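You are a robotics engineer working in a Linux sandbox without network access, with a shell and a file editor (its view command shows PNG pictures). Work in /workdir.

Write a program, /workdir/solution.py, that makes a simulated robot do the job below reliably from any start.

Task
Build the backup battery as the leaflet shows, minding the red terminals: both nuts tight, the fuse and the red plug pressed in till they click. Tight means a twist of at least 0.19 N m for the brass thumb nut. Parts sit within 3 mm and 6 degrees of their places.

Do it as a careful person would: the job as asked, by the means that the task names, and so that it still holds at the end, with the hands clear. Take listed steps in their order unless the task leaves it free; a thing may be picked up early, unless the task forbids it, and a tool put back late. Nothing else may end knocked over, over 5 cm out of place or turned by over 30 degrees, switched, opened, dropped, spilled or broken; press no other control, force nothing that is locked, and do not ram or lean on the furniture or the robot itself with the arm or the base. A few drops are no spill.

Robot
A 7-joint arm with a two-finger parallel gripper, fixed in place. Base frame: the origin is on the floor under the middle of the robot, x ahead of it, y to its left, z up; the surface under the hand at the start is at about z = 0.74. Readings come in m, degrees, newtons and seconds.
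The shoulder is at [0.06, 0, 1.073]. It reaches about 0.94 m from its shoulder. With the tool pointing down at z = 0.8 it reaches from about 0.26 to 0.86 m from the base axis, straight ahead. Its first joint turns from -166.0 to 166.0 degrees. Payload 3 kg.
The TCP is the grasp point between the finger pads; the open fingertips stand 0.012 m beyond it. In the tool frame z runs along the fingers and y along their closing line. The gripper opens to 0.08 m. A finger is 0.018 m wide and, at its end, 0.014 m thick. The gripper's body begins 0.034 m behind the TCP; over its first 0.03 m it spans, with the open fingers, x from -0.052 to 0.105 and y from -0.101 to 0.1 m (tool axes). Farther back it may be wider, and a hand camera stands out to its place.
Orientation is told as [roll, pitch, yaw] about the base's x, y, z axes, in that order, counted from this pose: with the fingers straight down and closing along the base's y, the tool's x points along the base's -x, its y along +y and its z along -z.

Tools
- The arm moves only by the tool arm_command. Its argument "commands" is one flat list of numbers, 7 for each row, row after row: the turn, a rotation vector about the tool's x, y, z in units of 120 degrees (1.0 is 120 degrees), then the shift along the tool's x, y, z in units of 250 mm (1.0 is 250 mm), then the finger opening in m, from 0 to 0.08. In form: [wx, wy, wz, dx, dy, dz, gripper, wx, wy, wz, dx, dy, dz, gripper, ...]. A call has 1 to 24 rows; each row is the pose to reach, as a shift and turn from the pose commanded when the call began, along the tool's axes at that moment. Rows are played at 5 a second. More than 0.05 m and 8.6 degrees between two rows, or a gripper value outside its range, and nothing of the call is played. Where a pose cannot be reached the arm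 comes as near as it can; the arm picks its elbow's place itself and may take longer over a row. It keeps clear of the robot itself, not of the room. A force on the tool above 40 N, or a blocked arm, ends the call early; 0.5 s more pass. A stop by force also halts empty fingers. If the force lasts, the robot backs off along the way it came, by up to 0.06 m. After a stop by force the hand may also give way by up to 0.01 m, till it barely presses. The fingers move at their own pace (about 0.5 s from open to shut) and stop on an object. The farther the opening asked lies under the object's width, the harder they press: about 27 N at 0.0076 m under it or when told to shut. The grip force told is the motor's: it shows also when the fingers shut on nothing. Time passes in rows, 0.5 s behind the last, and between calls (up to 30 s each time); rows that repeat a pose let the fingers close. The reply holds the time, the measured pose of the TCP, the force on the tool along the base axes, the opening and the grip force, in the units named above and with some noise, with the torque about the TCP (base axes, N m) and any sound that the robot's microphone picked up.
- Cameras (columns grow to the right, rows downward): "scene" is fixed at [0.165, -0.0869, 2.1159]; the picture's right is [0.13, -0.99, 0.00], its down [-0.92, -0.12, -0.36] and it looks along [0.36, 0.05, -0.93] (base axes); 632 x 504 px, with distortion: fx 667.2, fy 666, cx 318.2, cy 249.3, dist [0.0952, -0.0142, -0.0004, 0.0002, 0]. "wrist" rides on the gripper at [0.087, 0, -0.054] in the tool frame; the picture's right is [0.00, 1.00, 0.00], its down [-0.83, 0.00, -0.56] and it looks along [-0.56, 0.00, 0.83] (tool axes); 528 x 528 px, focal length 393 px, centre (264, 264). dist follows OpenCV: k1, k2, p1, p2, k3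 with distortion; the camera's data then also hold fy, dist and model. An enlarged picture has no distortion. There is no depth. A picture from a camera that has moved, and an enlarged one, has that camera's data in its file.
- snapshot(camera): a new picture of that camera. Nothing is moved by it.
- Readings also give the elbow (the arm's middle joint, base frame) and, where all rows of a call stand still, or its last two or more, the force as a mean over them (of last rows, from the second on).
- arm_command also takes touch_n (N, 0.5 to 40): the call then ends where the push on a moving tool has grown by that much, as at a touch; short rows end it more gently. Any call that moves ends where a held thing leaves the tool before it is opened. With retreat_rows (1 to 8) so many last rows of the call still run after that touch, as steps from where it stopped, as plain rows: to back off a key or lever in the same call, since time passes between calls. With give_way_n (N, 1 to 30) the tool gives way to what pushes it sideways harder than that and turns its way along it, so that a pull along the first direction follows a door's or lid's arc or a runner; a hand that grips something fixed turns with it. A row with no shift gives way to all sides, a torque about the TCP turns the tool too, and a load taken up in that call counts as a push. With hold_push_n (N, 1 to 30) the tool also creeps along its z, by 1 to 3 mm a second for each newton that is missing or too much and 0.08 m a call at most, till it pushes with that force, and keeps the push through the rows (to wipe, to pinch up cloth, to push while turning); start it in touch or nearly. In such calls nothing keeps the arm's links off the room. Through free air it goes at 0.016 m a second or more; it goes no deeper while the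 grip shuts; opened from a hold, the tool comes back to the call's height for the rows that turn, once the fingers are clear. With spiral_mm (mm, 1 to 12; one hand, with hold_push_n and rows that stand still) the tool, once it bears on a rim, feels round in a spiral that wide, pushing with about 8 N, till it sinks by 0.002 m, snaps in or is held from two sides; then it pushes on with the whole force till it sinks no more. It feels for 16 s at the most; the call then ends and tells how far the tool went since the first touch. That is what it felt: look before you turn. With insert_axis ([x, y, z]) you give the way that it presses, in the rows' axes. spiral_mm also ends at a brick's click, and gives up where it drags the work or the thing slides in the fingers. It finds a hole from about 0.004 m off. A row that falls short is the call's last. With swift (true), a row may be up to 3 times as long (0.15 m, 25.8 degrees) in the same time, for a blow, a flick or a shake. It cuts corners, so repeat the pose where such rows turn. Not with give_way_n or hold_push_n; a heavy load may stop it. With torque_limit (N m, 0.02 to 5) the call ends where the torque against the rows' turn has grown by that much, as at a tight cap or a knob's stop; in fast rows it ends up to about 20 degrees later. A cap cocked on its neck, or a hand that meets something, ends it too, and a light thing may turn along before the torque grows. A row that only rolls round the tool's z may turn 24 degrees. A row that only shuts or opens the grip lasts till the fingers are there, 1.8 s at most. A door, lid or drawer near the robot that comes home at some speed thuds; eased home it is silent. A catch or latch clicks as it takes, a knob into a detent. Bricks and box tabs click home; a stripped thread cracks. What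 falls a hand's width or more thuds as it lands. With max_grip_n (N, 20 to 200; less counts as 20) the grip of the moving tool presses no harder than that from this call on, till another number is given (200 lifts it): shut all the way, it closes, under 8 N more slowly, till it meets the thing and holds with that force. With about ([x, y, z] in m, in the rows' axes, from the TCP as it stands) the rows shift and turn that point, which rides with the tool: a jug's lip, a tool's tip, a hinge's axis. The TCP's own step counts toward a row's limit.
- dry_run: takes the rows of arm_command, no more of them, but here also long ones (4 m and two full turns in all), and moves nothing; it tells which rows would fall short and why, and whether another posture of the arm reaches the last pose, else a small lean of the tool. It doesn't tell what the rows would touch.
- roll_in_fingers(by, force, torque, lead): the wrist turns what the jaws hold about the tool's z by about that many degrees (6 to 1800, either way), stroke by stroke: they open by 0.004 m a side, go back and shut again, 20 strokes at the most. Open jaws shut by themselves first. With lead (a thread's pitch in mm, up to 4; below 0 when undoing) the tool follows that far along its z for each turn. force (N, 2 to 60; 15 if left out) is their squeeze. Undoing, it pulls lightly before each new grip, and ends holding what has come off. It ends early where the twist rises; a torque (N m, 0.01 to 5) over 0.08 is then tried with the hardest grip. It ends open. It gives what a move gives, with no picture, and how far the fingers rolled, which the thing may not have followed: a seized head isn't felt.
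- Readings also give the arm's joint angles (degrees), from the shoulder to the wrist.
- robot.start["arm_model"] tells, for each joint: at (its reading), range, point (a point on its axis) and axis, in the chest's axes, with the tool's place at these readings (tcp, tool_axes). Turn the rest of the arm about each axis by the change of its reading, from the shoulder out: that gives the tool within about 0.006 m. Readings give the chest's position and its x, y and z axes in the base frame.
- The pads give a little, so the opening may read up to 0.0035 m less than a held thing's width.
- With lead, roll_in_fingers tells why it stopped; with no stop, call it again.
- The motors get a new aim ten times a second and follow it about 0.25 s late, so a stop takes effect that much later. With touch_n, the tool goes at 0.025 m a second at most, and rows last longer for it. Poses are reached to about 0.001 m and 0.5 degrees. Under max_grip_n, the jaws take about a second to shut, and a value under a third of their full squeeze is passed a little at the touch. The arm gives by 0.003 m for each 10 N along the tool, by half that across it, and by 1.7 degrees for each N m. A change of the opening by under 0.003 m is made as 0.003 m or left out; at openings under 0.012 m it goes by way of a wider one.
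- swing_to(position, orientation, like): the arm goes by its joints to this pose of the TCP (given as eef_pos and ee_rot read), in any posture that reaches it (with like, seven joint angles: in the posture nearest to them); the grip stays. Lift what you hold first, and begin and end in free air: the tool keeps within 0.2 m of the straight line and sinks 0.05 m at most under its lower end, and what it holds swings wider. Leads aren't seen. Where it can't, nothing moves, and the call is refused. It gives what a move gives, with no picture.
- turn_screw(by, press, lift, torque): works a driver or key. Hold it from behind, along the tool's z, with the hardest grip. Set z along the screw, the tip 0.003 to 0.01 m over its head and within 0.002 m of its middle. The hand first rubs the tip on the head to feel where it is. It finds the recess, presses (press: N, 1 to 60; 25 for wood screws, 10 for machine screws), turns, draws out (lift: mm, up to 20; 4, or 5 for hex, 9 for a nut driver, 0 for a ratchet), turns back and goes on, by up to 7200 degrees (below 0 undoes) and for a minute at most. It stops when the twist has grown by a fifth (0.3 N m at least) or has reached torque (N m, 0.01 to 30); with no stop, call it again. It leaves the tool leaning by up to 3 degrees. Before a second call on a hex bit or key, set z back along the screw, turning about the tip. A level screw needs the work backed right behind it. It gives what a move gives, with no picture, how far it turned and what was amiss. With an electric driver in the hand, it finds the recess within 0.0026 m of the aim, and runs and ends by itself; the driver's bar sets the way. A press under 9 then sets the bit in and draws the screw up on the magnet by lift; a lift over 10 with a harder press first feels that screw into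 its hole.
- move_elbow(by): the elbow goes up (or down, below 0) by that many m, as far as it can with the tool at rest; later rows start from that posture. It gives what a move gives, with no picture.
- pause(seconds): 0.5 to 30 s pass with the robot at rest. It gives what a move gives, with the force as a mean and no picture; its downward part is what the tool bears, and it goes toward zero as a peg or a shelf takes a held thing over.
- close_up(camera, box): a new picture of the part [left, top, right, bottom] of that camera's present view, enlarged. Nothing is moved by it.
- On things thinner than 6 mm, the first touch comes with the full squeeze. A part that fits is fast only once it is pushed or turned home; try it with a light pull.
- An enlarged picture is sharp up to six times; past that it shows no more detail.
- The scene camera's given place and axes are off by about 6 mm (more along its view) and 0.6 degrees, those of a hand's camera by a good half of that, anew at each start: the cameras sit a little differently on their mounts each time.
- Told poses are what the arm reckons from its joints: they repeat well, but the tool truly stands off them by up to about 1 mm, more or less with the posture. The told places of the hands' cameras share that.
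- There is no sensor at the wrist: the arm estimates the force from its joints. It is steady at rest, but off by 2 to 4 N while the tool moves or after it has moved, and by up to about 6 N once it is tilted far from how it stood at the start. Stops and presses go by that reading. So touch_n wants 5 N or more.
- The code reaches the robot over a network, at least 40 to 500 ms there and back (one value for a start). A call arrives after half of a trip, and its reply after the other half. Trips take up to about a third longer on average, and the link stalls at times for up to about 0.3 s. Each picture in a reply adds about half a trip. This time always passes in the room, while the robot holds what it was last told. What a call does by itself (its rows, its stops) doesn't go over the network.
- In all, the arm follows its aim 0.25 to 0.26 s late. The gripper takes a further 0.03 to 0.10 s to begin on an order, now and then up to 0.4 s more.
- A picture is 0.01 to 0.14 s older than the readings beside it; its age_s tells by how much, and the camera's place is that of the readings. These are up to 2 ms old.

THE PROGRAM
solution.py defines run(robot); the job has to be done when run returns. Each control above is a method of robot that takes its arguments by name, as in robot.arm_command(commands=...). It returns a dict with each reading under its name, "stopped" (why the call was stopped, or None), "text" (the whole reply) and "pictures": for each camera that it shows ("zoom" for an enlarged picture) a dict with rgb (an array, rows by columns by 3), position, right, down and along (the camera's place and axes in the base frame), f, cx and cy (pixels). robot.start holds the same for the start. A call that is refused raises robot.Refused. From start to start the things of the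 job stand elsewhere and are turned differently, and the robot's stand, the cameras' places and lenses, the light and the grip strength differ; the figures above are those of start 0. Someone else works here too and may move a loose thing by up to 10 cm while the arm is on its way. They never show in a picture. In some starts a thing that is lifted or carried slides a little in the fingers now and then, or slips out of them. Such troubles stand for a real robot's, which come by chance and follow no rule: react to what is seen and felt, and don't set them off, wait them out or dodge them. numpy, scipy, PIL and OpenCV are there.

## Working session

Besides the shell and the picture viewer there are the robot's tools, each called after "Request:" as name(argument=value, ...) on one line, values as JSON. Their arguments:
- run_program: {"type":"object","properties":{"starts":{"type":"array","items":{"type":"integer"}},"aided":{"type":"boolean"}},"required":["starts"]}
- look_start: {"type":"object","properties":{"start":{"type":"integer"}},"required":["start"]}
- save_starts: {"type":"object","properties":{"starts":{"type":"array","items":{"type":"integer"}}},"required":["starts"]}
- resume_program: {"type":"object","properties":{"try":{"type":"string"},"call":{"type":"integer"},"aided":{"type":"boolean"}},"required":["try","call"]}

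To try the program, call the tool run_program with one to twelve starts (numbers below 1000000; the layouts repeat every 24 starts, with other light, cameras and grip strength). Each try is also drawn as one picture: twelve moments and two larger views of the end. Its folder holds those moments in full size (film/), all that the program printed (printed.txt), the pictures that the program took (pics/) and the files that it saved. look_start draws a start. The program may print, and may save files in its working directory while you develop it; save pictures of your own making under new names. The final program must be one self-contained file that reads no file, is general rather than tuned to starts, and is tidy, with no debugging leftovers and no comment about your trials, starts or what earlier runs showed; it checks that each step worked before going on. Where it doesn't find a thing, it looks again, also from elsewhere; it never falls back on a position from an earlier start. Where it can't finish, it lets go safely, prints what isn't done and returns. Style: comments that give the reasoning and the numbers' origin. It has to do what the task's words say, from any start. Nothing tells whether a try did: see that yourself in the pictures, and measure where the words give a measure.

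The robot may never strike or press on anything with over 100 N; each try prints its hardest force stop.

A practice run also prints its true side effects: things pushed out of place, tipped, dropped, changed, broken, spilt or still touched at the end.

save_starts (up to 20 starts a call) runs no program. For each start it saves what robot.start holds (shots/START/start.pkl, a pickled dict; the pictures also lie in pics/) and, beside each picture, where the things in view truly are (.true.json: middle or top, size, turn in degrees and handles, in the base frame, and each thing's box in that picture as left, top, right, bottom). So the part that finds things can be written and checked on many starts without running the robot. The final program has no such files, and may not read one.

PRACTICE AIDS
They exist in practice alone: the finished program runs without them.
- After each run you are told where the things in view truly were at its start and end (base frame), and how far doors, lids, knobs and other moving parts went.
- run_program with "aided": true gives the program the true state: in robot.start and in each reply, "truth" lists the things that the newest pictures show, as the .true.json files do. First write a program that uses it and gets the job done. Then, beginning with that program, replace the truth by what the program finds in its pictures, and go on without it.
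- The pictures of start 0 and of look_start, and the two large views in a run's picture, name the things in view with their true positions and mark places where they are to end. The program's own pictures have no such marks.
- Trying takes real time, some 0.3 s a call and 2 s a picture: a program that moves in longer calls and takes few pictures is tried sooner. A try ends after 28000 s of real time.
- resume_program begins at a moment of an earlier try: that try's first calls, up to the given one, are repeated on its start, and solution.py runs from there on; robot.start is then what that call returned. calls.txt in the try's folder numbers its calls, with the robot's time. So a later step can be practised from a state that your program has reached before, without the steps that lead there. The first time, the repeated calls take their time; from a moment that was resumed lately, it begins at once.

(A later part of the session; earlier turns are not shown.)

```bash
cd /workdir; ls; wc -l src/*.py; diff -r src src_v14 | head -300
```

```text
build.py
exp
mont.py
pics
res.sh
runs
shots
solution.py
src
src_v1
src_v10
src_v11
src_v12
src_v13
src_v14
src_v2
src_v3
src_v4
src_v5
src_v6
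src_v7
src_v8
src_v9
start0
tmp
   109 src/a_geom.py
    77 src/b_kin.py
    29 src/c0_colours.py
   231 src/c1_shape.py
    76 src/c2_parts.py
   232 src/d_view.py
   202 src/e_search.py
   191 src/f_hand.py
    88 src/g_arm.py
   469 src/h_bench.py
   380 src/i_plan.py
   558 src/j_job.py
  2642 total
diff -r src/c2_parts.py src_v14/c2_parts.py
62,63c62
< AIDS = ("holder", "rack", "rail", "stand")
< RESTS = dict.fromkeys(("frame", *AIDS), STANDING)
---
> RESTS = dict.fromkeys(("frame", "holder", "rack", "rail", "stand"), STANDING)
diff -r src/f_hand.py src_v14/f_hand.py
79,82d78
< # Where the things that are only ever slid are held: the place along x, the turn, the width and the heights. The
< # frame is held by a pillar from its outer side, with a width that lets the open jaws pass the lid; an aid by its walls.
< HOLDS = {"frame": (STUD_X + 1, 0, 74, (60, 85, 105, 115)), "holder": (0, 0, 44, (12, 15)), "rack": (0, 90, 16, (22,)),
<          "rail": (0, 0, 20, (17, 20)), "stand": (79, 90, 6, (23,))}
128,134c124,129
< def sliding_grips(name):
<     """Grips to slide a thing over the table by, the lower the better."""
<     (x, spin, width, heights), poses, costs = HOLDS[name], [], []
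<     leans = range(-60 if name in AIDS else 0, 81, 5)
<     for height, end, flip, lean in itertools.product(heights, (0, 180), (0, 180), leans):
<         R = rz(spin) @ ry(lean) @ rz(flip) @ DOWN
<         poses.append(pose(rz(end)) @ pose(R, (np.array([x, 0, height]) - R[:, 2] * PAD_MIDDLE) * MM))
---
> def sliding_grips():
>     """Grips to slide the battery by, in the frame's axes: on a pillar from its outer side, the lower the better."""
>     poses, costs = [], []
>     for height, end, flip, lean in itertools.product((60, 85, 105, 115), (0, 180), (0, 180), range(0, 81, 5)):
>         R = ry(lean) @ rz(flip) @ DOWN
>         poses.append(pose(rz(end)) @ pose(R, (np.array([STUD_X + 1, 0, height]) - R[:, 2] * PAD_MIDDLE) * MM))
136c131
<     return Grips(poses, [width * MM] * len(poses), costs)
---
>     return Grips(poses, [74 * MM] * len(poses), costs)  # wider than the pillar, so that the open jaws pass the lid
diff -r src/h_bench.py src_v14/h_bench.py
16d15
<         self.slips = 0  # how often a part has slipped out of the fingers
116d114
<             self.slips += 1
diff -r src/i_plan.py src_v14/i_plan.py
325c325
<         bench, grips = self.bench, sliding_grips("frame")
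---
>         bench, grips = self.bench, sliding_grips()
337,347d336
< 
<     def drawing(self, aid, goal):
<         """A grip on the aid, and the pose as near to the goal as that grip can draw it; empty if there is none."""
<         bench, grips, plan = self.bench, sliding_grips(aid.name), ()
<         costs, fixed = grips.costs + Station(bench, aid, aid.T, grips).costs, bench.built + bench.named("leaflet")
<         for T in (between(aid.T, goal, share) for share in (0.25, 0.5, 0.75, 1)):
<             costs += Station(bench, aid, T, grips).costs
<             if np.isinf(costs.min()) or clearance(T, [aid.at(np.eye(4))], fixed)[0] < -2 * MM:
<                 break
<             plan = grips.only([costs.argmin()]), T
<         return plan
diff -r src/j_job.py src_v14/j_job.py
147,159d146
<     def draw(self, aid, goal):
<         """Draw a wooden aid toward the goal, a millimetre over the table."""
<         arm, bench, plan = self.arm, self.bench, self.planner.drawing(aid, goal)
<         if not plan:
<             raise Setback("the hand has no room")
<         grip, goal = plan
<         self.approach(aid, grip)
<         settle(aid, bench.look(aid.corners), bench.things, STANDING, (4, 2, 1))
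<         lifted = shift(z=1 * MM) @ self.seize(aid, grip)
<         arm.feel(lifted, shift(z=1 * MM) @ goal @ grip.poses[0])
<         aid.T = arm.T @ inv(lifted) @ aid.T
<         self.unhand(grip.widths[0])
< 
502d488
<         homes = {aid.name: aid.T for aid in self.bench.loose(*AIDS)}
510,535d495
<         if self.bench.slips or self.arm.bumps:
<             self.tidy_up(homes)
< 
<     def astray(self, aid, home):
<         """Look at the aid. Returns the pose it has to go back to, if it is near the task's 5 cm or 30 degrees off."""
<         self.bench.recover(aid)
<         home = min(home, home @ pose(rz(180)), key=lambda T: gap(T, aid.T)[1])  # its ends look alike
<         return home if np.greater(gap(home, aid.T), (0.04, 24)).any() else None
< 
<     def tidy_up(self, homes):
<         """A falling part may have knocked the wooden aids aside. One that is drawn back may nudge
<         another, so they are all looked at till none is astray."""
<         for tries_left in range(4, -1, -1):
<             amiss = []
<             for aid in self.bench.loose(*homes):
<                 try:
<                     home = self.astray(aid, homes[aid.name])
<                     if home is not None:
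<                         amiss.append(aid.name)
<                         if tries_left:
<                             self.draw(aid, home)
<                 except Setback as setback:
<                     print(f"the {aid.name}: {setback}")
<             if not amiss:
<                 return
<         raise Setback(f"the {' and the '.join(amiss)} couldn't be put back")
```

```bash
cd /workdir; cat src/a_geom.py src/c2_parts.py src/f_hand.py src/g_arm.py
```

```text
"""Builds the backup battery as its leaflet shows: four cells, three dividers, three links, the lid,
two thumb nuts, the fuse and the plug.

Every thing on the table has a model of boxes and pegs. The hand camera finds it by its colours, and
its edges give its pose to about half a millimetre, on the table, in the fingers and in its seat. For each
part the planner picks a grip that has room at both ends of the way, or else a chain of grips with
put-downs between them. Whatever goes amiss raises a Setback, upon which things are looked at anew.
"""
import copy
import itertools
from contextlib import contextmanager
from functools import cached_property

import cv2
import numpy as np
from scipy import ndimage
from scipy.spatial import ConvexHull, KDTree
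from scipy.spatial.transform import Rotation

MM = 0.001
TABLE = 0.74
UP = np.array([0.0, 0.0, 1.0])
DOWN = np.diag([-1.0, 1.0, -1.0])  # the tool's axes at roll = pitch = yaw = 0


# ---------------------------------------------------------------- poses

def unit(v):
    v = np.asarray(v, float)
    return v / np.maximum(np.linalg.norm(v, axis=-1, keepdims=True), 1e-12)


def turn(rotvec):
    return Rotation.from_rotvec(rotvec).as_matrix()


def rx(deg):
    return turn([np.radians(deg), 0, 0])


def ry(deg):
    return turn([0, np.radians(deg), 0])


def rz(deg):
    return turn([0, 0, np.radians(deg)])


def tipping(a, b):
    """The shortest turn that takes direction a to direction b."""
    return Rotation.align_vectors([b], [a])[0].as_matrix()


def pose(R=np.eye(3), p=(0, 0, 0)):
    """A 4 x 4 pose, or a stack of them."""
    T = np.zeros(np.broadcast_shapes(np.shape(R)[:-2], np.shape(p)[:-1]) + (4, 4))
    T[..., :3, :3], T[..., :3, 3], T[..., 3, 3] = R, p, 1
    return T


def shift(x=0.0, y=0.0, z=0.0):
    return pose(p=(x, y, z))


def nudge(x):
    """The pose for a turn x[:3] (rad) and a shift x[3:] (m)."""
    return pose(turn(x[:3]), x[3:6])


inv = np.linalg.inv


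def apply(T, points):
    return np.asarray(points, float) @ T[:3, :3].T + T[:3, 3]


def rotvec_of(R):
    return Rotation.from_matrix(R).as_rotvec()


def angle_between(a, b):
    return float(np.degrees(np.arccos(np.clip(unit(a) @ unit(b), -1, 1))))


def gap(A, B):
    """Distance (m) and angle (degrees) between two poses."""
    return (float(np.linalg.norm(A[:3, 3] - B[:3, 3])),
            float(np.degrees(np.linalg.norm(rotvec_of(A[:3, :3].T @ B[:3, :3])))))


def alike(poses, T):
    """Which of the poses are within 3 cm and 30 degrees of T (a turn's trace is 1 + 2 cos)."""
    near = np.linalg.norm(poses[:, :3, 3] - T[:3, 3], axis=1) < 0.03
    return near & ((poses[:, :3, :3] * T[:3, :3]).sum((1, 2)) > 1 + 3 ** 0.5)


def between(A, B, s):
    w = rotvec_of(A[:3, :3].T @ B[:3, :3])
    return pose(A[:3, :3] @ turn(w * s), A[:3, 3] + (B[:3, 3] - A[:3, 3]) * s)


def heading(v):
    return float(np.degrees(np.arctan2(v[1], v[0])))


def upright(T):
    """The pose with its tilt taken out."""
    return pose(rz(heading(T[:3, 0])), T[:3, 3])


# ---------------------------------------------------------------- the parts
# Sizes in mm, measured on enlarged pictures from several sides. Each part has its origin at the
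# middle of its foot and stands as in the finished battery: x runs along the frame, to the right
# as the leaflet shows it, and y to the back, away from the label.

PITCH = 30.6  # from cell to cell: 27 of cell and a gap of 3.6 for the divider
STUD_X = 68.8
POST_Y = 18
FLOOR, RIB_TOP, PILLAR_TOP, STUD_TOP = 8.5, 23, 128.8, 163
DISC_TOP, POST_TOP = 91, 101  # on a cell
LID_TOP, FUSE_SEAT, PLUG_SEAT, SOCKET_X = 16, 28, 30, 36  # on the lid
BLADE, PIN = 10.2, 12  # what the fuse and the plug sink in by
SLOT_X = 24  # on the holder
LEAD = 1  # of the studs' thread
SIDES = (-1, 1)

SHAPES = {
    "frame": Shape(
        [block("grey", 0, 0, 189.6, 99.6, 0, FLOOR), block("label", 0, -32.4, 80.5, 0.1, 12.6, 36.3)]
        + [block("grey", s * STUD_X, 0, 17.6, 64.6, FLOOR, PILLAR_TOP) for s in SIDES]
        + [peg("steel", s * STUD_X, 0, 5.8, PILLAR_TOP, STUD_TOP, top=1) for s in SIDES]
        + [block("grey", 0, s * 30.45, 120, 3.7, FLOOR, 42.5) for s in SIDES]
        + [block("grey", k * PITCH, 0, 2.2, 57.2, FLOOR, RIB_TOP) for k in (-1, 0, 1)]),
    "cell": Shape(
        [block("blue", 0, 0, 27, 56, 0, 84), block("white", 0, 0, 27, 56, 84, 88, top=1),
         peg("red", 0, POST_Y, 17, 88, DISC_TOP), peg("black", 0, -POST_Y, 17, 88, DISC_TOP)]
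        + [peg("steel", 0, s * POST_Y, 6, DISC_TOP, POST_TOP, top=1) for s in SIDES]),
    "divider": Shape([block("green", 0, 0, 2.5, 55, 0, 73.4), block("green", 0, 0, 2.5, 16, 73.4, 100)]),
    "link": Shape(
        [block("orange", 0, 0, 14, 14, 3.9, 26, top=1.5), block("copper", 0, 0, 44.6, 14, 0, 3.9)],
        [hole(s * PITCH / 2, 0, 8, z, facing) for s in SIDES for z, facing in ((3.9, 1), (0, -1))]),
    "lid": Shape(
        [block("black", 0, 0, 171.8, 69.9, 0, LID_TOP), block("silver", 0, 0, 12, 48, LID_TOP, 42, top=2),
         block("silver", -SOCKET_X, 0, 14, 36, LID_TOP, FUSE_SEAT), peg("steel", SOCKET_X, 0, 22, LID_TOP, PLUG_SEAT)]
        + [peg(colour, s * 50, 26, 12, LID_TOP, 21.6) for s, colour in zip(SIDES, ("red", "black"))]
        + [peg(colour, s * 1.5 * PITCH, POST_Y, 16, -24, 0) for s, colour in zip(SIDES, ("red", "black"))],
        [hole(s * STUD_X, 0, 7.7, LID_TOP) for s in SIDES]
        + [slot(-SOCKET_X, 0, 4.2, 23.3, FUSE_SEAT), hole(SOCKET_X, 0, 14, PLUG_SEAT)]),
    "nut": Shape([peg("brass", 0, 0, 25, 4, 17), peg("brass", 0, 0, 17.5, 0, 4)],
                 [hole(0, 0, 6.7, 17), hole(0, 0, 6.7, 0, -1)]),
    "fuse": Shape([block("yellow", 0, 0, 9, 29, BLADE, 32.1, top=1),
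                   block("steel", 0, 0, 2.7, 22, 0, BLADE, foot=0.9)]),
    "plug": Shape([block("red", 0, 0, 7, 30, 15.8, 37.6, foot=1.4, top=1.4), peg("red", 0, 0, 20, PIN, 15.8),
                   peg("red", 0, 0, 11.8, 0, PIN, foot=1.15)]),
    # The wooden aids: a holder for fuse and plug, the dividers' rack, a rail and a stand.
    "holder": Shape([block("wood", 0, 0, 90, 44, 0, 16)],
                    [slot(-SLOT_X, 0, 6.1, 25, 16), slot(SLOT_X, 0, 13.7, 13.7, 16)]),
    "rack": Shape([block("wood", 0, 0, 120, 72, 0, 6)]
                  + [block("wood", 40 * k + 5 * s, 0, 6, 72, 6, 30) for k in (-1, 0, 1) for s in SIDES]),
    "rail": Shape([block("wood", 0, 0, 120, 60, 0, 6)] + [block("wood", 0, 7 * s, 120, 6, 6, 14) for s in SIDES]),
    "stand": Shape([block("wood", 0, 0, 170, 80, 0, 6)] + [block("wood", 79 * s, 0, 6, 80, 6, 31.6) for s in SIDES]),
}

STUD = Shape([peg("steel", 0, 0, 5.8, -LID_TOP, STUD_TOP - PILLAR_TOP - LID_TOP, top=1)])  # from the lid's top
STOCK = dict(cell=4, lid=1, divider=3, fuse=1, plug=1, link=3, stand=1, rail=1, holder=1, rack=1, nut=2)
RACK_SLOTS = [shift(40 * MM * k, 0, 6 * MM) for k in (-1, 0, 1)]

# The ways that things may lie: the frame and the aids are never upset; a part lies on one of
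# the large faces of its hull, or stands.
STANDING = np.eye(3)[None]
AIDS = ("holder", "rack", "rail", "stand")
RESTS = dict.fromkeys(("frame", *AIDS), STANDING)
RESTS.update({name: np.concatenate([STANDING, shape.rests]) for name, shape in SHAPES.items() if name not in RESTS})
RESTS["nut"] = np.array([np.eye(3), rx(180), rx(90)])

# The turns that leave a part looking and fitting the same.
TWINS = {name: [pose(rz(a)) for a in range(0, 360, step)] for name, step in dict(
    cell=360, lid=360, divider=180, link=180, fuse=180, plug=180, nut=45).items()}
OVERTURNED = pose(rx(180), (0, 0, 21 * MM))  # a nut the other way up, with its knurl in the same place


def nearest_twin(name, T, other):
    if name == "nut":  # round, for all that matters
        return pose(tipping(other[:3, 2], T[:3, 2]) @ other[:3, :3], T[:3, 3])
    return min((T @ twin for twin in TWINS.get(name, [np.eye(4)])), key=lambda twin: gap(twin, other)[1])


# ---------------------------------------------------------------- the hand and its clearance
# In mm and in the tool's axes, from the robot's description and from pictures of the hand.

PAD_MIDDLE, PAD_HALF, TIP = 2.8, 9, 12
FINGER = Shape([block("black", 0, 7.25, 18, 14.5, -6.5, TIP), block("white", 0, 18.5, 21, 16, -34.5, -23.5),
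                block("white", 0, -4.5, 21, 9, -20, 0).moved(pose(rx(32), (0, 15.5 * MM, -6.5 * MM)))])
PALM = Shape([block("white", 0, 0, 41, 202, -52, -34.5), block("white", 0, 0, 50, 204, -80, -52),
              block("white", 0, 0, 64, 204, -127, -80), block("black", -36, 0, 32, 36, -85, -46),
              block("black", 0, 0, 26, 26, -13, 13).moved(pose(ry(-34), (0.093, 0, -0.067))),  # the camera
              block("black", 0, 0, 64, 22, -7, 7).moved(pose(ry(-21), (0.054, 0, -0.085))),  # its strut
              block("white", 0, -45, 64, 92, -158, -112), peg("white", 0, 0, 98, -292, -112)])  # the last joint
# The wrist and the forearm, from the middle of the sixth joint: y is its axis, z the next or the last one's.
WRIST = Shape([block("white", -44, -5, 88, 100, -70, 50), peg("white", 0, 0, 96, -128, 55).moved(pose(rx(90)))])
FOREARM = Shape([block("white", 0, 82, 72, 56, -200, 0), peg("white", 0, 0, 112, -400, -160)])
TABLE_TOP = Thing("table", Shape([block("table", 0, 0, 3000, 3000, -100, 0)]), shift(z=TABLE))
FAR = 30 * MM  # clearances are told up to this


def fingers(T, opening):
    return [Thing("finger", FINGER, T @ pose(rz(a)) @ shift(y=opening / 2)) for a in (0, 180)]


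def hand(opening):
    return fingers(np.eye(4), opening) + [Thing("palm", PALM, np.eye(4))]


def placed_boxes(boxes, T):
    boxes = boxes @ np.swapaxes(T[..., None, :3, :3], -1, -2)
    boxes[..., 0, :] += T[..., None, :3, 3]
    return boxes


def boxes_of(things):
    return np.concatenate([placed_boxes(thing.shape.boxes, thing.T) for thing in things])


def clearance(poses, moving, fixed, sweep=(0, 0, 0), far=FAR):
    """For each pose, the least gap between the moving things (given in its axes), swept along a
    line, and the fixed ones. Two boxes and a sweep are apart along a normal of two of their edges."""
    poses = np.reshape(poses, (-1, 4, 4))
    sweep = np.broadcast_to(sweep, (len(poses), 3)) / 2
    moving, fixed = boxes_of(moving), boxes_of(fixed)
    first, second = np.triu_indices(7, 1)
    result = np.full(len(poses), far)
    for start in range(0, len(poses), 200):
        a, s = placed_boxes(moving, poses[start:start + 200]), sweep[start:start + 200]
        a[:, :, 0] += s[:, None]
        reach_a, reach_b = np.abs(a[:, :, 1:]).sum(2) + np.abs(s)[:, None] + far, np.abs(fixed[:, 1:]).sum(1)
        around = ((fixed[:, 0] - reach_b < (a[:, :, 0] + reach_a).max((0, 1)))
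                  & (fixed[:, 0] + reach_b > (a[:, :, 0] - reach_a).min((0, 1)))).all(1)
        b, reach_b = fixed[around], reach_b[around]
        i, j, k = np.nonzero((np.abs(a[:, :, None, 0] - b[:, 0]) < reach_a[:, :, None] + reach_b).all(-1))
        edges = np.concatenate([a[i, j, 1:], b[k, 1:], s[i, None]], 1)
        normals = np.cross(edges[:, first], edges[:, second])
        length = np.linalg.norm(normals, axis=2)
        gaps = np.abs(normals @ (a[i, j, 0] - b[k, 0])[..., None])[..., 0]
        gaps -= np.abs(normals @ edges.transpose(0, 2, 1)).sum(2)
        np.minimum.at(result, start + i, np.where(length > 1e-10, gaps / (length + 1e-20), -1).max(1))
    return result


# ---------------------------------------------------------------- grips
# For each part, the pairs of faces that the pads can take: the turn about the part's z from its y
# to the closing line, the width, the faces' breadth, their lower and upper ends, the heights to
# aim at (all mm), and a cost for the less handy pairs. On the heavy cells the pads' upper rim keeps
# 2 mm or more from the seam at 84 and from the top at 88, since a rim that catches an edge jolts the hand.

FACES = {
    "cell": [(0, 56, 27, 0, 88, (83, 67, 52), 0), (90, 27, 56, 0, 88, (83, 67, 50), 1)],
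    "divider": [(0, 16, 2.6, 77, 100, (90,), 0), (90, 2.6, 16, 60, 100, (90,), 1), (0, 55, 2.6, 0, 75, (62,), 2)],
    "link": [(90, 14, 14, 5, 25, (16, 18), 0), (0, 14, 14, 5, 25, (16,), 0), (90, 44.6, 14, 0, 3.9, (4,), 4)],
    "lid": [(90, 12, 46, 17, 40, (31,), 0), (0, 48, 12, 17, 40, (31,), 0.3), (0, 70, 40, 0, 16, (8,), 3)],
    "nut": [(a, 25, 12, 4, 17, (10,), 0) for a in (0, 45, 90, 135)],
    "fuse": [(0, 29, 9, 11, 31, (22,), 0), (90, 9, 27, 11, 31, (23,), 0.3)],
    "plug": [(0, 30, 7, 17, 36.5, (27,), 0), (90, 7, 28, 17, 36.5, (28,), 0.3)],
}
# Where the things that are only ever slid are held: the place along x, the turn, the width and the heights. The
# frame is held by a pillar from its outer side, with a width that lets the open jaws pass the lid; an aid by its walls.
HOLDS = {"frame": (STUD_X + 1, 0, 74, (60, 85, 105, 115)), "holder": (0, 0, 44, (12, 15)), "rack": (0, 90, 16, (22,)),
         "rail": (0, 0, 20, (17, 20)), "stand": (79, 90, 6, (23,))}


class Grips:
    """Tool poses in a part's axes, with the width between the pads and a cost."""

    MAKESHIFT = 8  # from this cost on a grip may turn the part, and only serves to move it about the table

    def __init__(self, poses, widths, costs):
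        self.poses, self.widths, self.costs = np.reshape(poses, (-1, 4, 4)), np.array(widths), np.array(costs, float)

    def only(self, which):
        return Grips(self.poses[which], self.widths[which], self.costs[which])

    def __add__(self, other):
        return Grips(*(np.concatenate([a, b]) for a, b in zip(vars(self).values(), vars(other).values())))


def grips_on(name):
    """All round each pair of faces in steps of 6 degrees, with the pads on the middle or off it."""
    pad = np.array([(x, 0, z + PAD_MIDDLE) for x in np.linspace(-8.5, 8.5, 18) for z in np.linspace(-8.5, 8.5, 18)])
    part, grips = [Thing(name, SHAPES[name], np.eye(4))], Grips([], [], [])
    for spin, width, breadth, low, high, heights, extra in FACES[name]:
        full = min(breadth, 2 * PAD_HALF) * min(high - low, 2 * PAD_HALF)
        poses, costs = [], []
        for flip, lean, height in itertools.product((0, 180), range(-180, 180, 6), heights):
            R, side = ry(lean) @ rz(flip) @ DOWN, np.sign(lean)
            offsets = [(back, 0) for back in (0, 3, 6)]
            if name == "link" and abs(lean) < 20:  # their seats are close to the studs
                offsets += itertools.product((0, 3, 6), (-4, 4))
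            if breadth < 3:  # for a plate that lies flat the fingers go right down to the table
                offsets += [(0, side * (PAD_HALF * np.abs(R[0]).sum() - breadth / 2 + 0.6))] * (36 < abs(lean) < 100)
            elif breadth < 15 and 20 < abs(lean) < 160:  # the part lies low, and the tool leans over it
                offsets += [(0, side * aside) for aside in (4, 7, 9.5)]
            for back, aside in offsets:
                p = np.array([aside, 0, height]) - R[:, 2] * (PAD_MIDDLE + back)
                x, _, z = (pad @ R.T + p).T
                share = min(1, ((np.abs(x) < breadth / 2) & (z > low) & (z < high)).sum() / full)
                if share > (0.02 if breadth < 3 and aside else 0.22):
                    poses.append(pose(rz(spin)) @ pose(R, p * MM))
                    costs.append(1.5 * (1 - share) + 0.05 * (back + abs(aside)) + 0.02 * abs(heights[0] - height))
        free = clearance(poses, hand((width + 4) * MM), part, far=2 * MM) > 1 * MM
        grips += Grips(np.array(poses)[free], [width * MM] * free.sum(), np.array(costs)[free] + extra)
    return grips


def sliding_grips(name):
    """Grips to slide a thing over the table by, the lower the better."""
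    (x, spin, width, heights), poses, costs = HOLDS[name], [], []
    leans = range(-60 if name in AIDS else 0, 81, 5)
    for height, end, flip, lean in itertools.product(heights, (0, 180), (0, 180), leans):
        R = rz(spin) @ ry(lean) @ rz(flip) @ DOWN
        poses.append(pose(rz(end)) @ pose(R, (np.array([x, 0, height]) - R[:, 2] * PAD_MIDDLE) * MM))
        costs.append(height / 60)
    return Grips(poses, [width * MM] * len(poses), costs)


def makeshift_grips(part):
    """Level grips from all sides and all along the part as it lies, wherever two spots of it face each other."""
    points, centre, poses, widths, costs = part.surface, apply(part.T, part.shape.mass_centre), [], [], []
    square = heading(part.T[:3, np.abs(part.T[2, :3]).argmin()])
    for yaw in square + np.arange(0, 180, 15):
        along, across, height = ((points - centre) @ rz(yaw)).T
        for place in np.arange(-0.084, 0.09, 0.012):
            window = np.abs(along - place) < (PAD_HALF + 1) * MM
            if not along.min() + 4 * MM < place < along.max() - 4 * MM or not window.any():
                continue
            top = height[window].max()
            level = height > top - 20 * MM
            window &= level
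            low, high = across[window].min(), across[window].max()
            near, far = (np.c_[along, height][window & (np.abs(across - side) < 1 * MM)] for side in (low, high))
            askew = KDTree(near).query(far)[0].min() / (high - low + 2 * MM)
            # A part that goes on widening past the pads' rims is a wedge, and would squirt out.
            flare = np.ptp(across[level & (np.abs(along - place) < (PAD_HALF + 6) * MM)]) - (high - low)
            if high - low > 0.072 or askew > 0.35 or flare > 3 * MM:  # about what the pads' friction holds
                continue
            # Pinched between two level edges, a part that isn't flat tends to roll out.
            rolling = max(np.ptp(near[:, 1]), np.ptp(far[:, 1])) < 3 * MM < 0.5 * np.ptp(height[window])
            for flip, lean in itertools.product((0, 180), range(-45, 61, 15)):
                R = rz(yaw + flip) @ ry(lean) @ DOWN
                pad = centre + rz(yaw) @ (place, (low + high) / 2, top - 10 * MM)
                pad[2] = max(pad[2], TABLE + part.lift + (PAD_HALF * np.abs(R[2]).sum() + 1.2) * MM)
                poses.append(inv(part.T) @ pose(R, pad - R[:, 2] * PAD_MIDDLE * MM))
                widths.append(np.ceil((high - low) / (2 * MM)) * 2 * MM)
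                costs.append(Grips.MAKESHIFT + 10 * askew + 4 * rolling + abs(place) / 0.015)
    grips = Grips(poses, widths, costs)
    grips.costs += 3 * sum(alike(grips.poses, tried) for tried in part.tried)
    return grips


def shoving_grips(part, way, rng, count=600):
    """Poses drawn by chance from which the shut fingertips come down 3 mm to move the part along the way:
    onto the table just behind it, or onto the part itself, which clings to them better than to the table."""
    spots = apply(part.T, rng.choice(part.shape.patches[0], count)) - way * rng.uniform(0, 8 * MM, (count, 1))
    spots[:, 2] = TABLE + 0.3
    rims = [part.shape.cast(apply(inv(part.T), spots + 3 * MM * rz(angle)[:, 0]), np.tile(-part.T[2, :3], (count, 1)))
            for angle in (0, 120, 240)]
    drops, faces = np.minimum([rim[0] for rim in rims], 0.3), rims[0][2]
    spots[:, 2] += 3 * MM - drops.min(0)
    # On the part they have to stay 3 mm off its edges, and to push within the pads' friction angle.
    slant = np.degrees(np.arccos((part.shape.normals[faces] @ part.T[:3, :3].T @ unit(UP - 0.5 * way)).clip(-1, 1)))
    usable = (drops.min(0) == 0.3) | (np.ptp(drops, axis=0) < 4 * MM) & (drops.max(0) < 0.3) & (slant < 40)
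    leans = np.radians(rng.uniform((-30, -45, 0), (30, 65, 0), (count, 3)))
    R = turn(rng.uniform(-np.pi, np.pi, (count, 1)) * UP) @ turn(leans) @ DOWN
    corners = R @ np.array(list(itertools.product((-PAD_HALF, PAD_HALF), (-14.5, 14.5), [TIP]))).T * MM
    lowest = corners[np.arange(count), :, corners[:, 2].argmin(1)]
    off_middle = np.abs((spots - apply(part.T, part.shape.mass_centre)) @ np.cross(UP, way)) / part.shape.radius
    costs = 6 * off_middle + (spots[:, 2] - TABLE) / 0.03  # high up, a push may topple it
    return Grips(inv(part.T) @ pose(R, spots - lowest), np.zeros(count), costs).only(usable)


# ---------------------------------------------------------------- moving the arm

class Setback(Exception):
    """Something went amiss that a new look and a new try may mend."""


class Arm:
    GUARD = 10  # N: clear of the 2 to 6 N by which the force is misjudged in motion

    def __init__(self, robot):
        self.robot, self.state, self.kin = robot, robot.start, Kinematics(robot.start)
        self.aim, self.asked = self.T, min(self.opening, 0.08)  # the pose and the opening last commanded
        self.tip = np.zeros(3)  # the point, in the tool's axes, whose place matters most
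        self.snapped = False  # whether a catch has been heard to snap
        self.bumps = 0  # how often the robot has stopped at its own force limit

    @property
    def T(self):
        return pose(Rotation.from_euler("xyz", self.state["ee_rot"], degrees=True).as_matrix() @ DOWN,
                    self.state["eef_pos"])

    @property
    def q(self):
        return np.array(self.state["joint angles"], float)

    @property
    def opening(self):
        return float(self.state["opening"])

    def call(self, control, aim, **arguments):
        """Work one of the robot's controls. Tells whether it ran through without a stop."""
        try:
            self.state = getattr(self.robot, control)(**arguments)
        except self.robot.Refused as refusal:
            raise Setback(f"{control} was refused: {refusal}") from None
        self.aim = self.T if self.state["stopped"] else aim
        self.bumps += "its limit" in str(self.state["stopped"])
        self.snapped |= any(word in str(self.state.get("heard")) for word in ("snap", "click"))
        return not self.state["stopped"]

    def play(self, origin, poses, jaws=None, **options):
        """One row for each pose, with an opening if given; origin stands for the pose last commanded."""
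        jaws = [self.asked] * len(poses) if jaws is None else jaws
        for first in range(0, len(poses), 24):
            local, openings = inv(origin) @ np.array(poses[first:first + 24]), jaws[first:first + 24]
            rows = np.column_stack([np.degrees(rotvec_of(local[:, :3, :3])) / 120, local[:, :3, 3] / 0.25, openings])
            origin, self.asked = origin @ local[-1], openings[-1]
            if not self.call("arm_command", origin, commands=rows.ravel().tolist(), **options):
                return False
        return True

    def roll(self, angles, jaws=None, **options):
        """Rows that only turn about the tool's z, by these angles from where it is."""
        return self.play(self.aim, [self.aim @ pose(rz(angle)) for angle in angles], jaws, **options)

    def move(self, *goals, step=0.03, **options):
        """Straight from goal to goal, at step (m) a row. The arm stays up to 1 mm off its aim, partly
        by chance and partly for good, so each move takes out 0.6 of what the last one left at the tip."""
        distance, angle = gap(self.aim, self.T)
        origin = self.T
        if distance < 3 * MM and angle < 0.6:
            origin = shift(*0.6 * (apply(self.T, self.tip) - apply(self.aim, self.tip))) @ self.aim
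        poses = [origin]
        for goal in goals:
            start = poses[-1]
            distance, angle = gap(start, goal)
            n = int(max(distance / step, angle / 7)) + 1
            poses += [between(start, goal, (k + 1) / n) for k in range(n)]
        return self.play(origin, poses[1:], **options)

    def feel(self, *goals, force=GUARD):
        """Like move, but slowly, and ending at a touch."""
        return self.move(*goals, step=0.01, touch_n=force)

    def swing(self, T, q):
        """Go by the joints to posture q; where the robot declines, lead the tool the same way by rows."""
        angles = Rotation.from_matrix(T[:3, :3] @ DOWN).as_euler("xyz", degrees=True)
        try:
            return self.call("swing_to", T, position=T[:3, 3].tolist(), orientation=angles.tolist(), like=q.tolist())
        except Setback:
            return self.move(*self.kin.forward(np.linspace(self.q, q, 12))[0][1:-1], T) and gap(self.T, T)[0] < 0.01

    def set_jaws(self, opening):
        for _ in range(2):  # a stop by force would leave the fingers halted
            if self.roll([0] * 3, [min(opening, 0.08)] * 3):
                break
```

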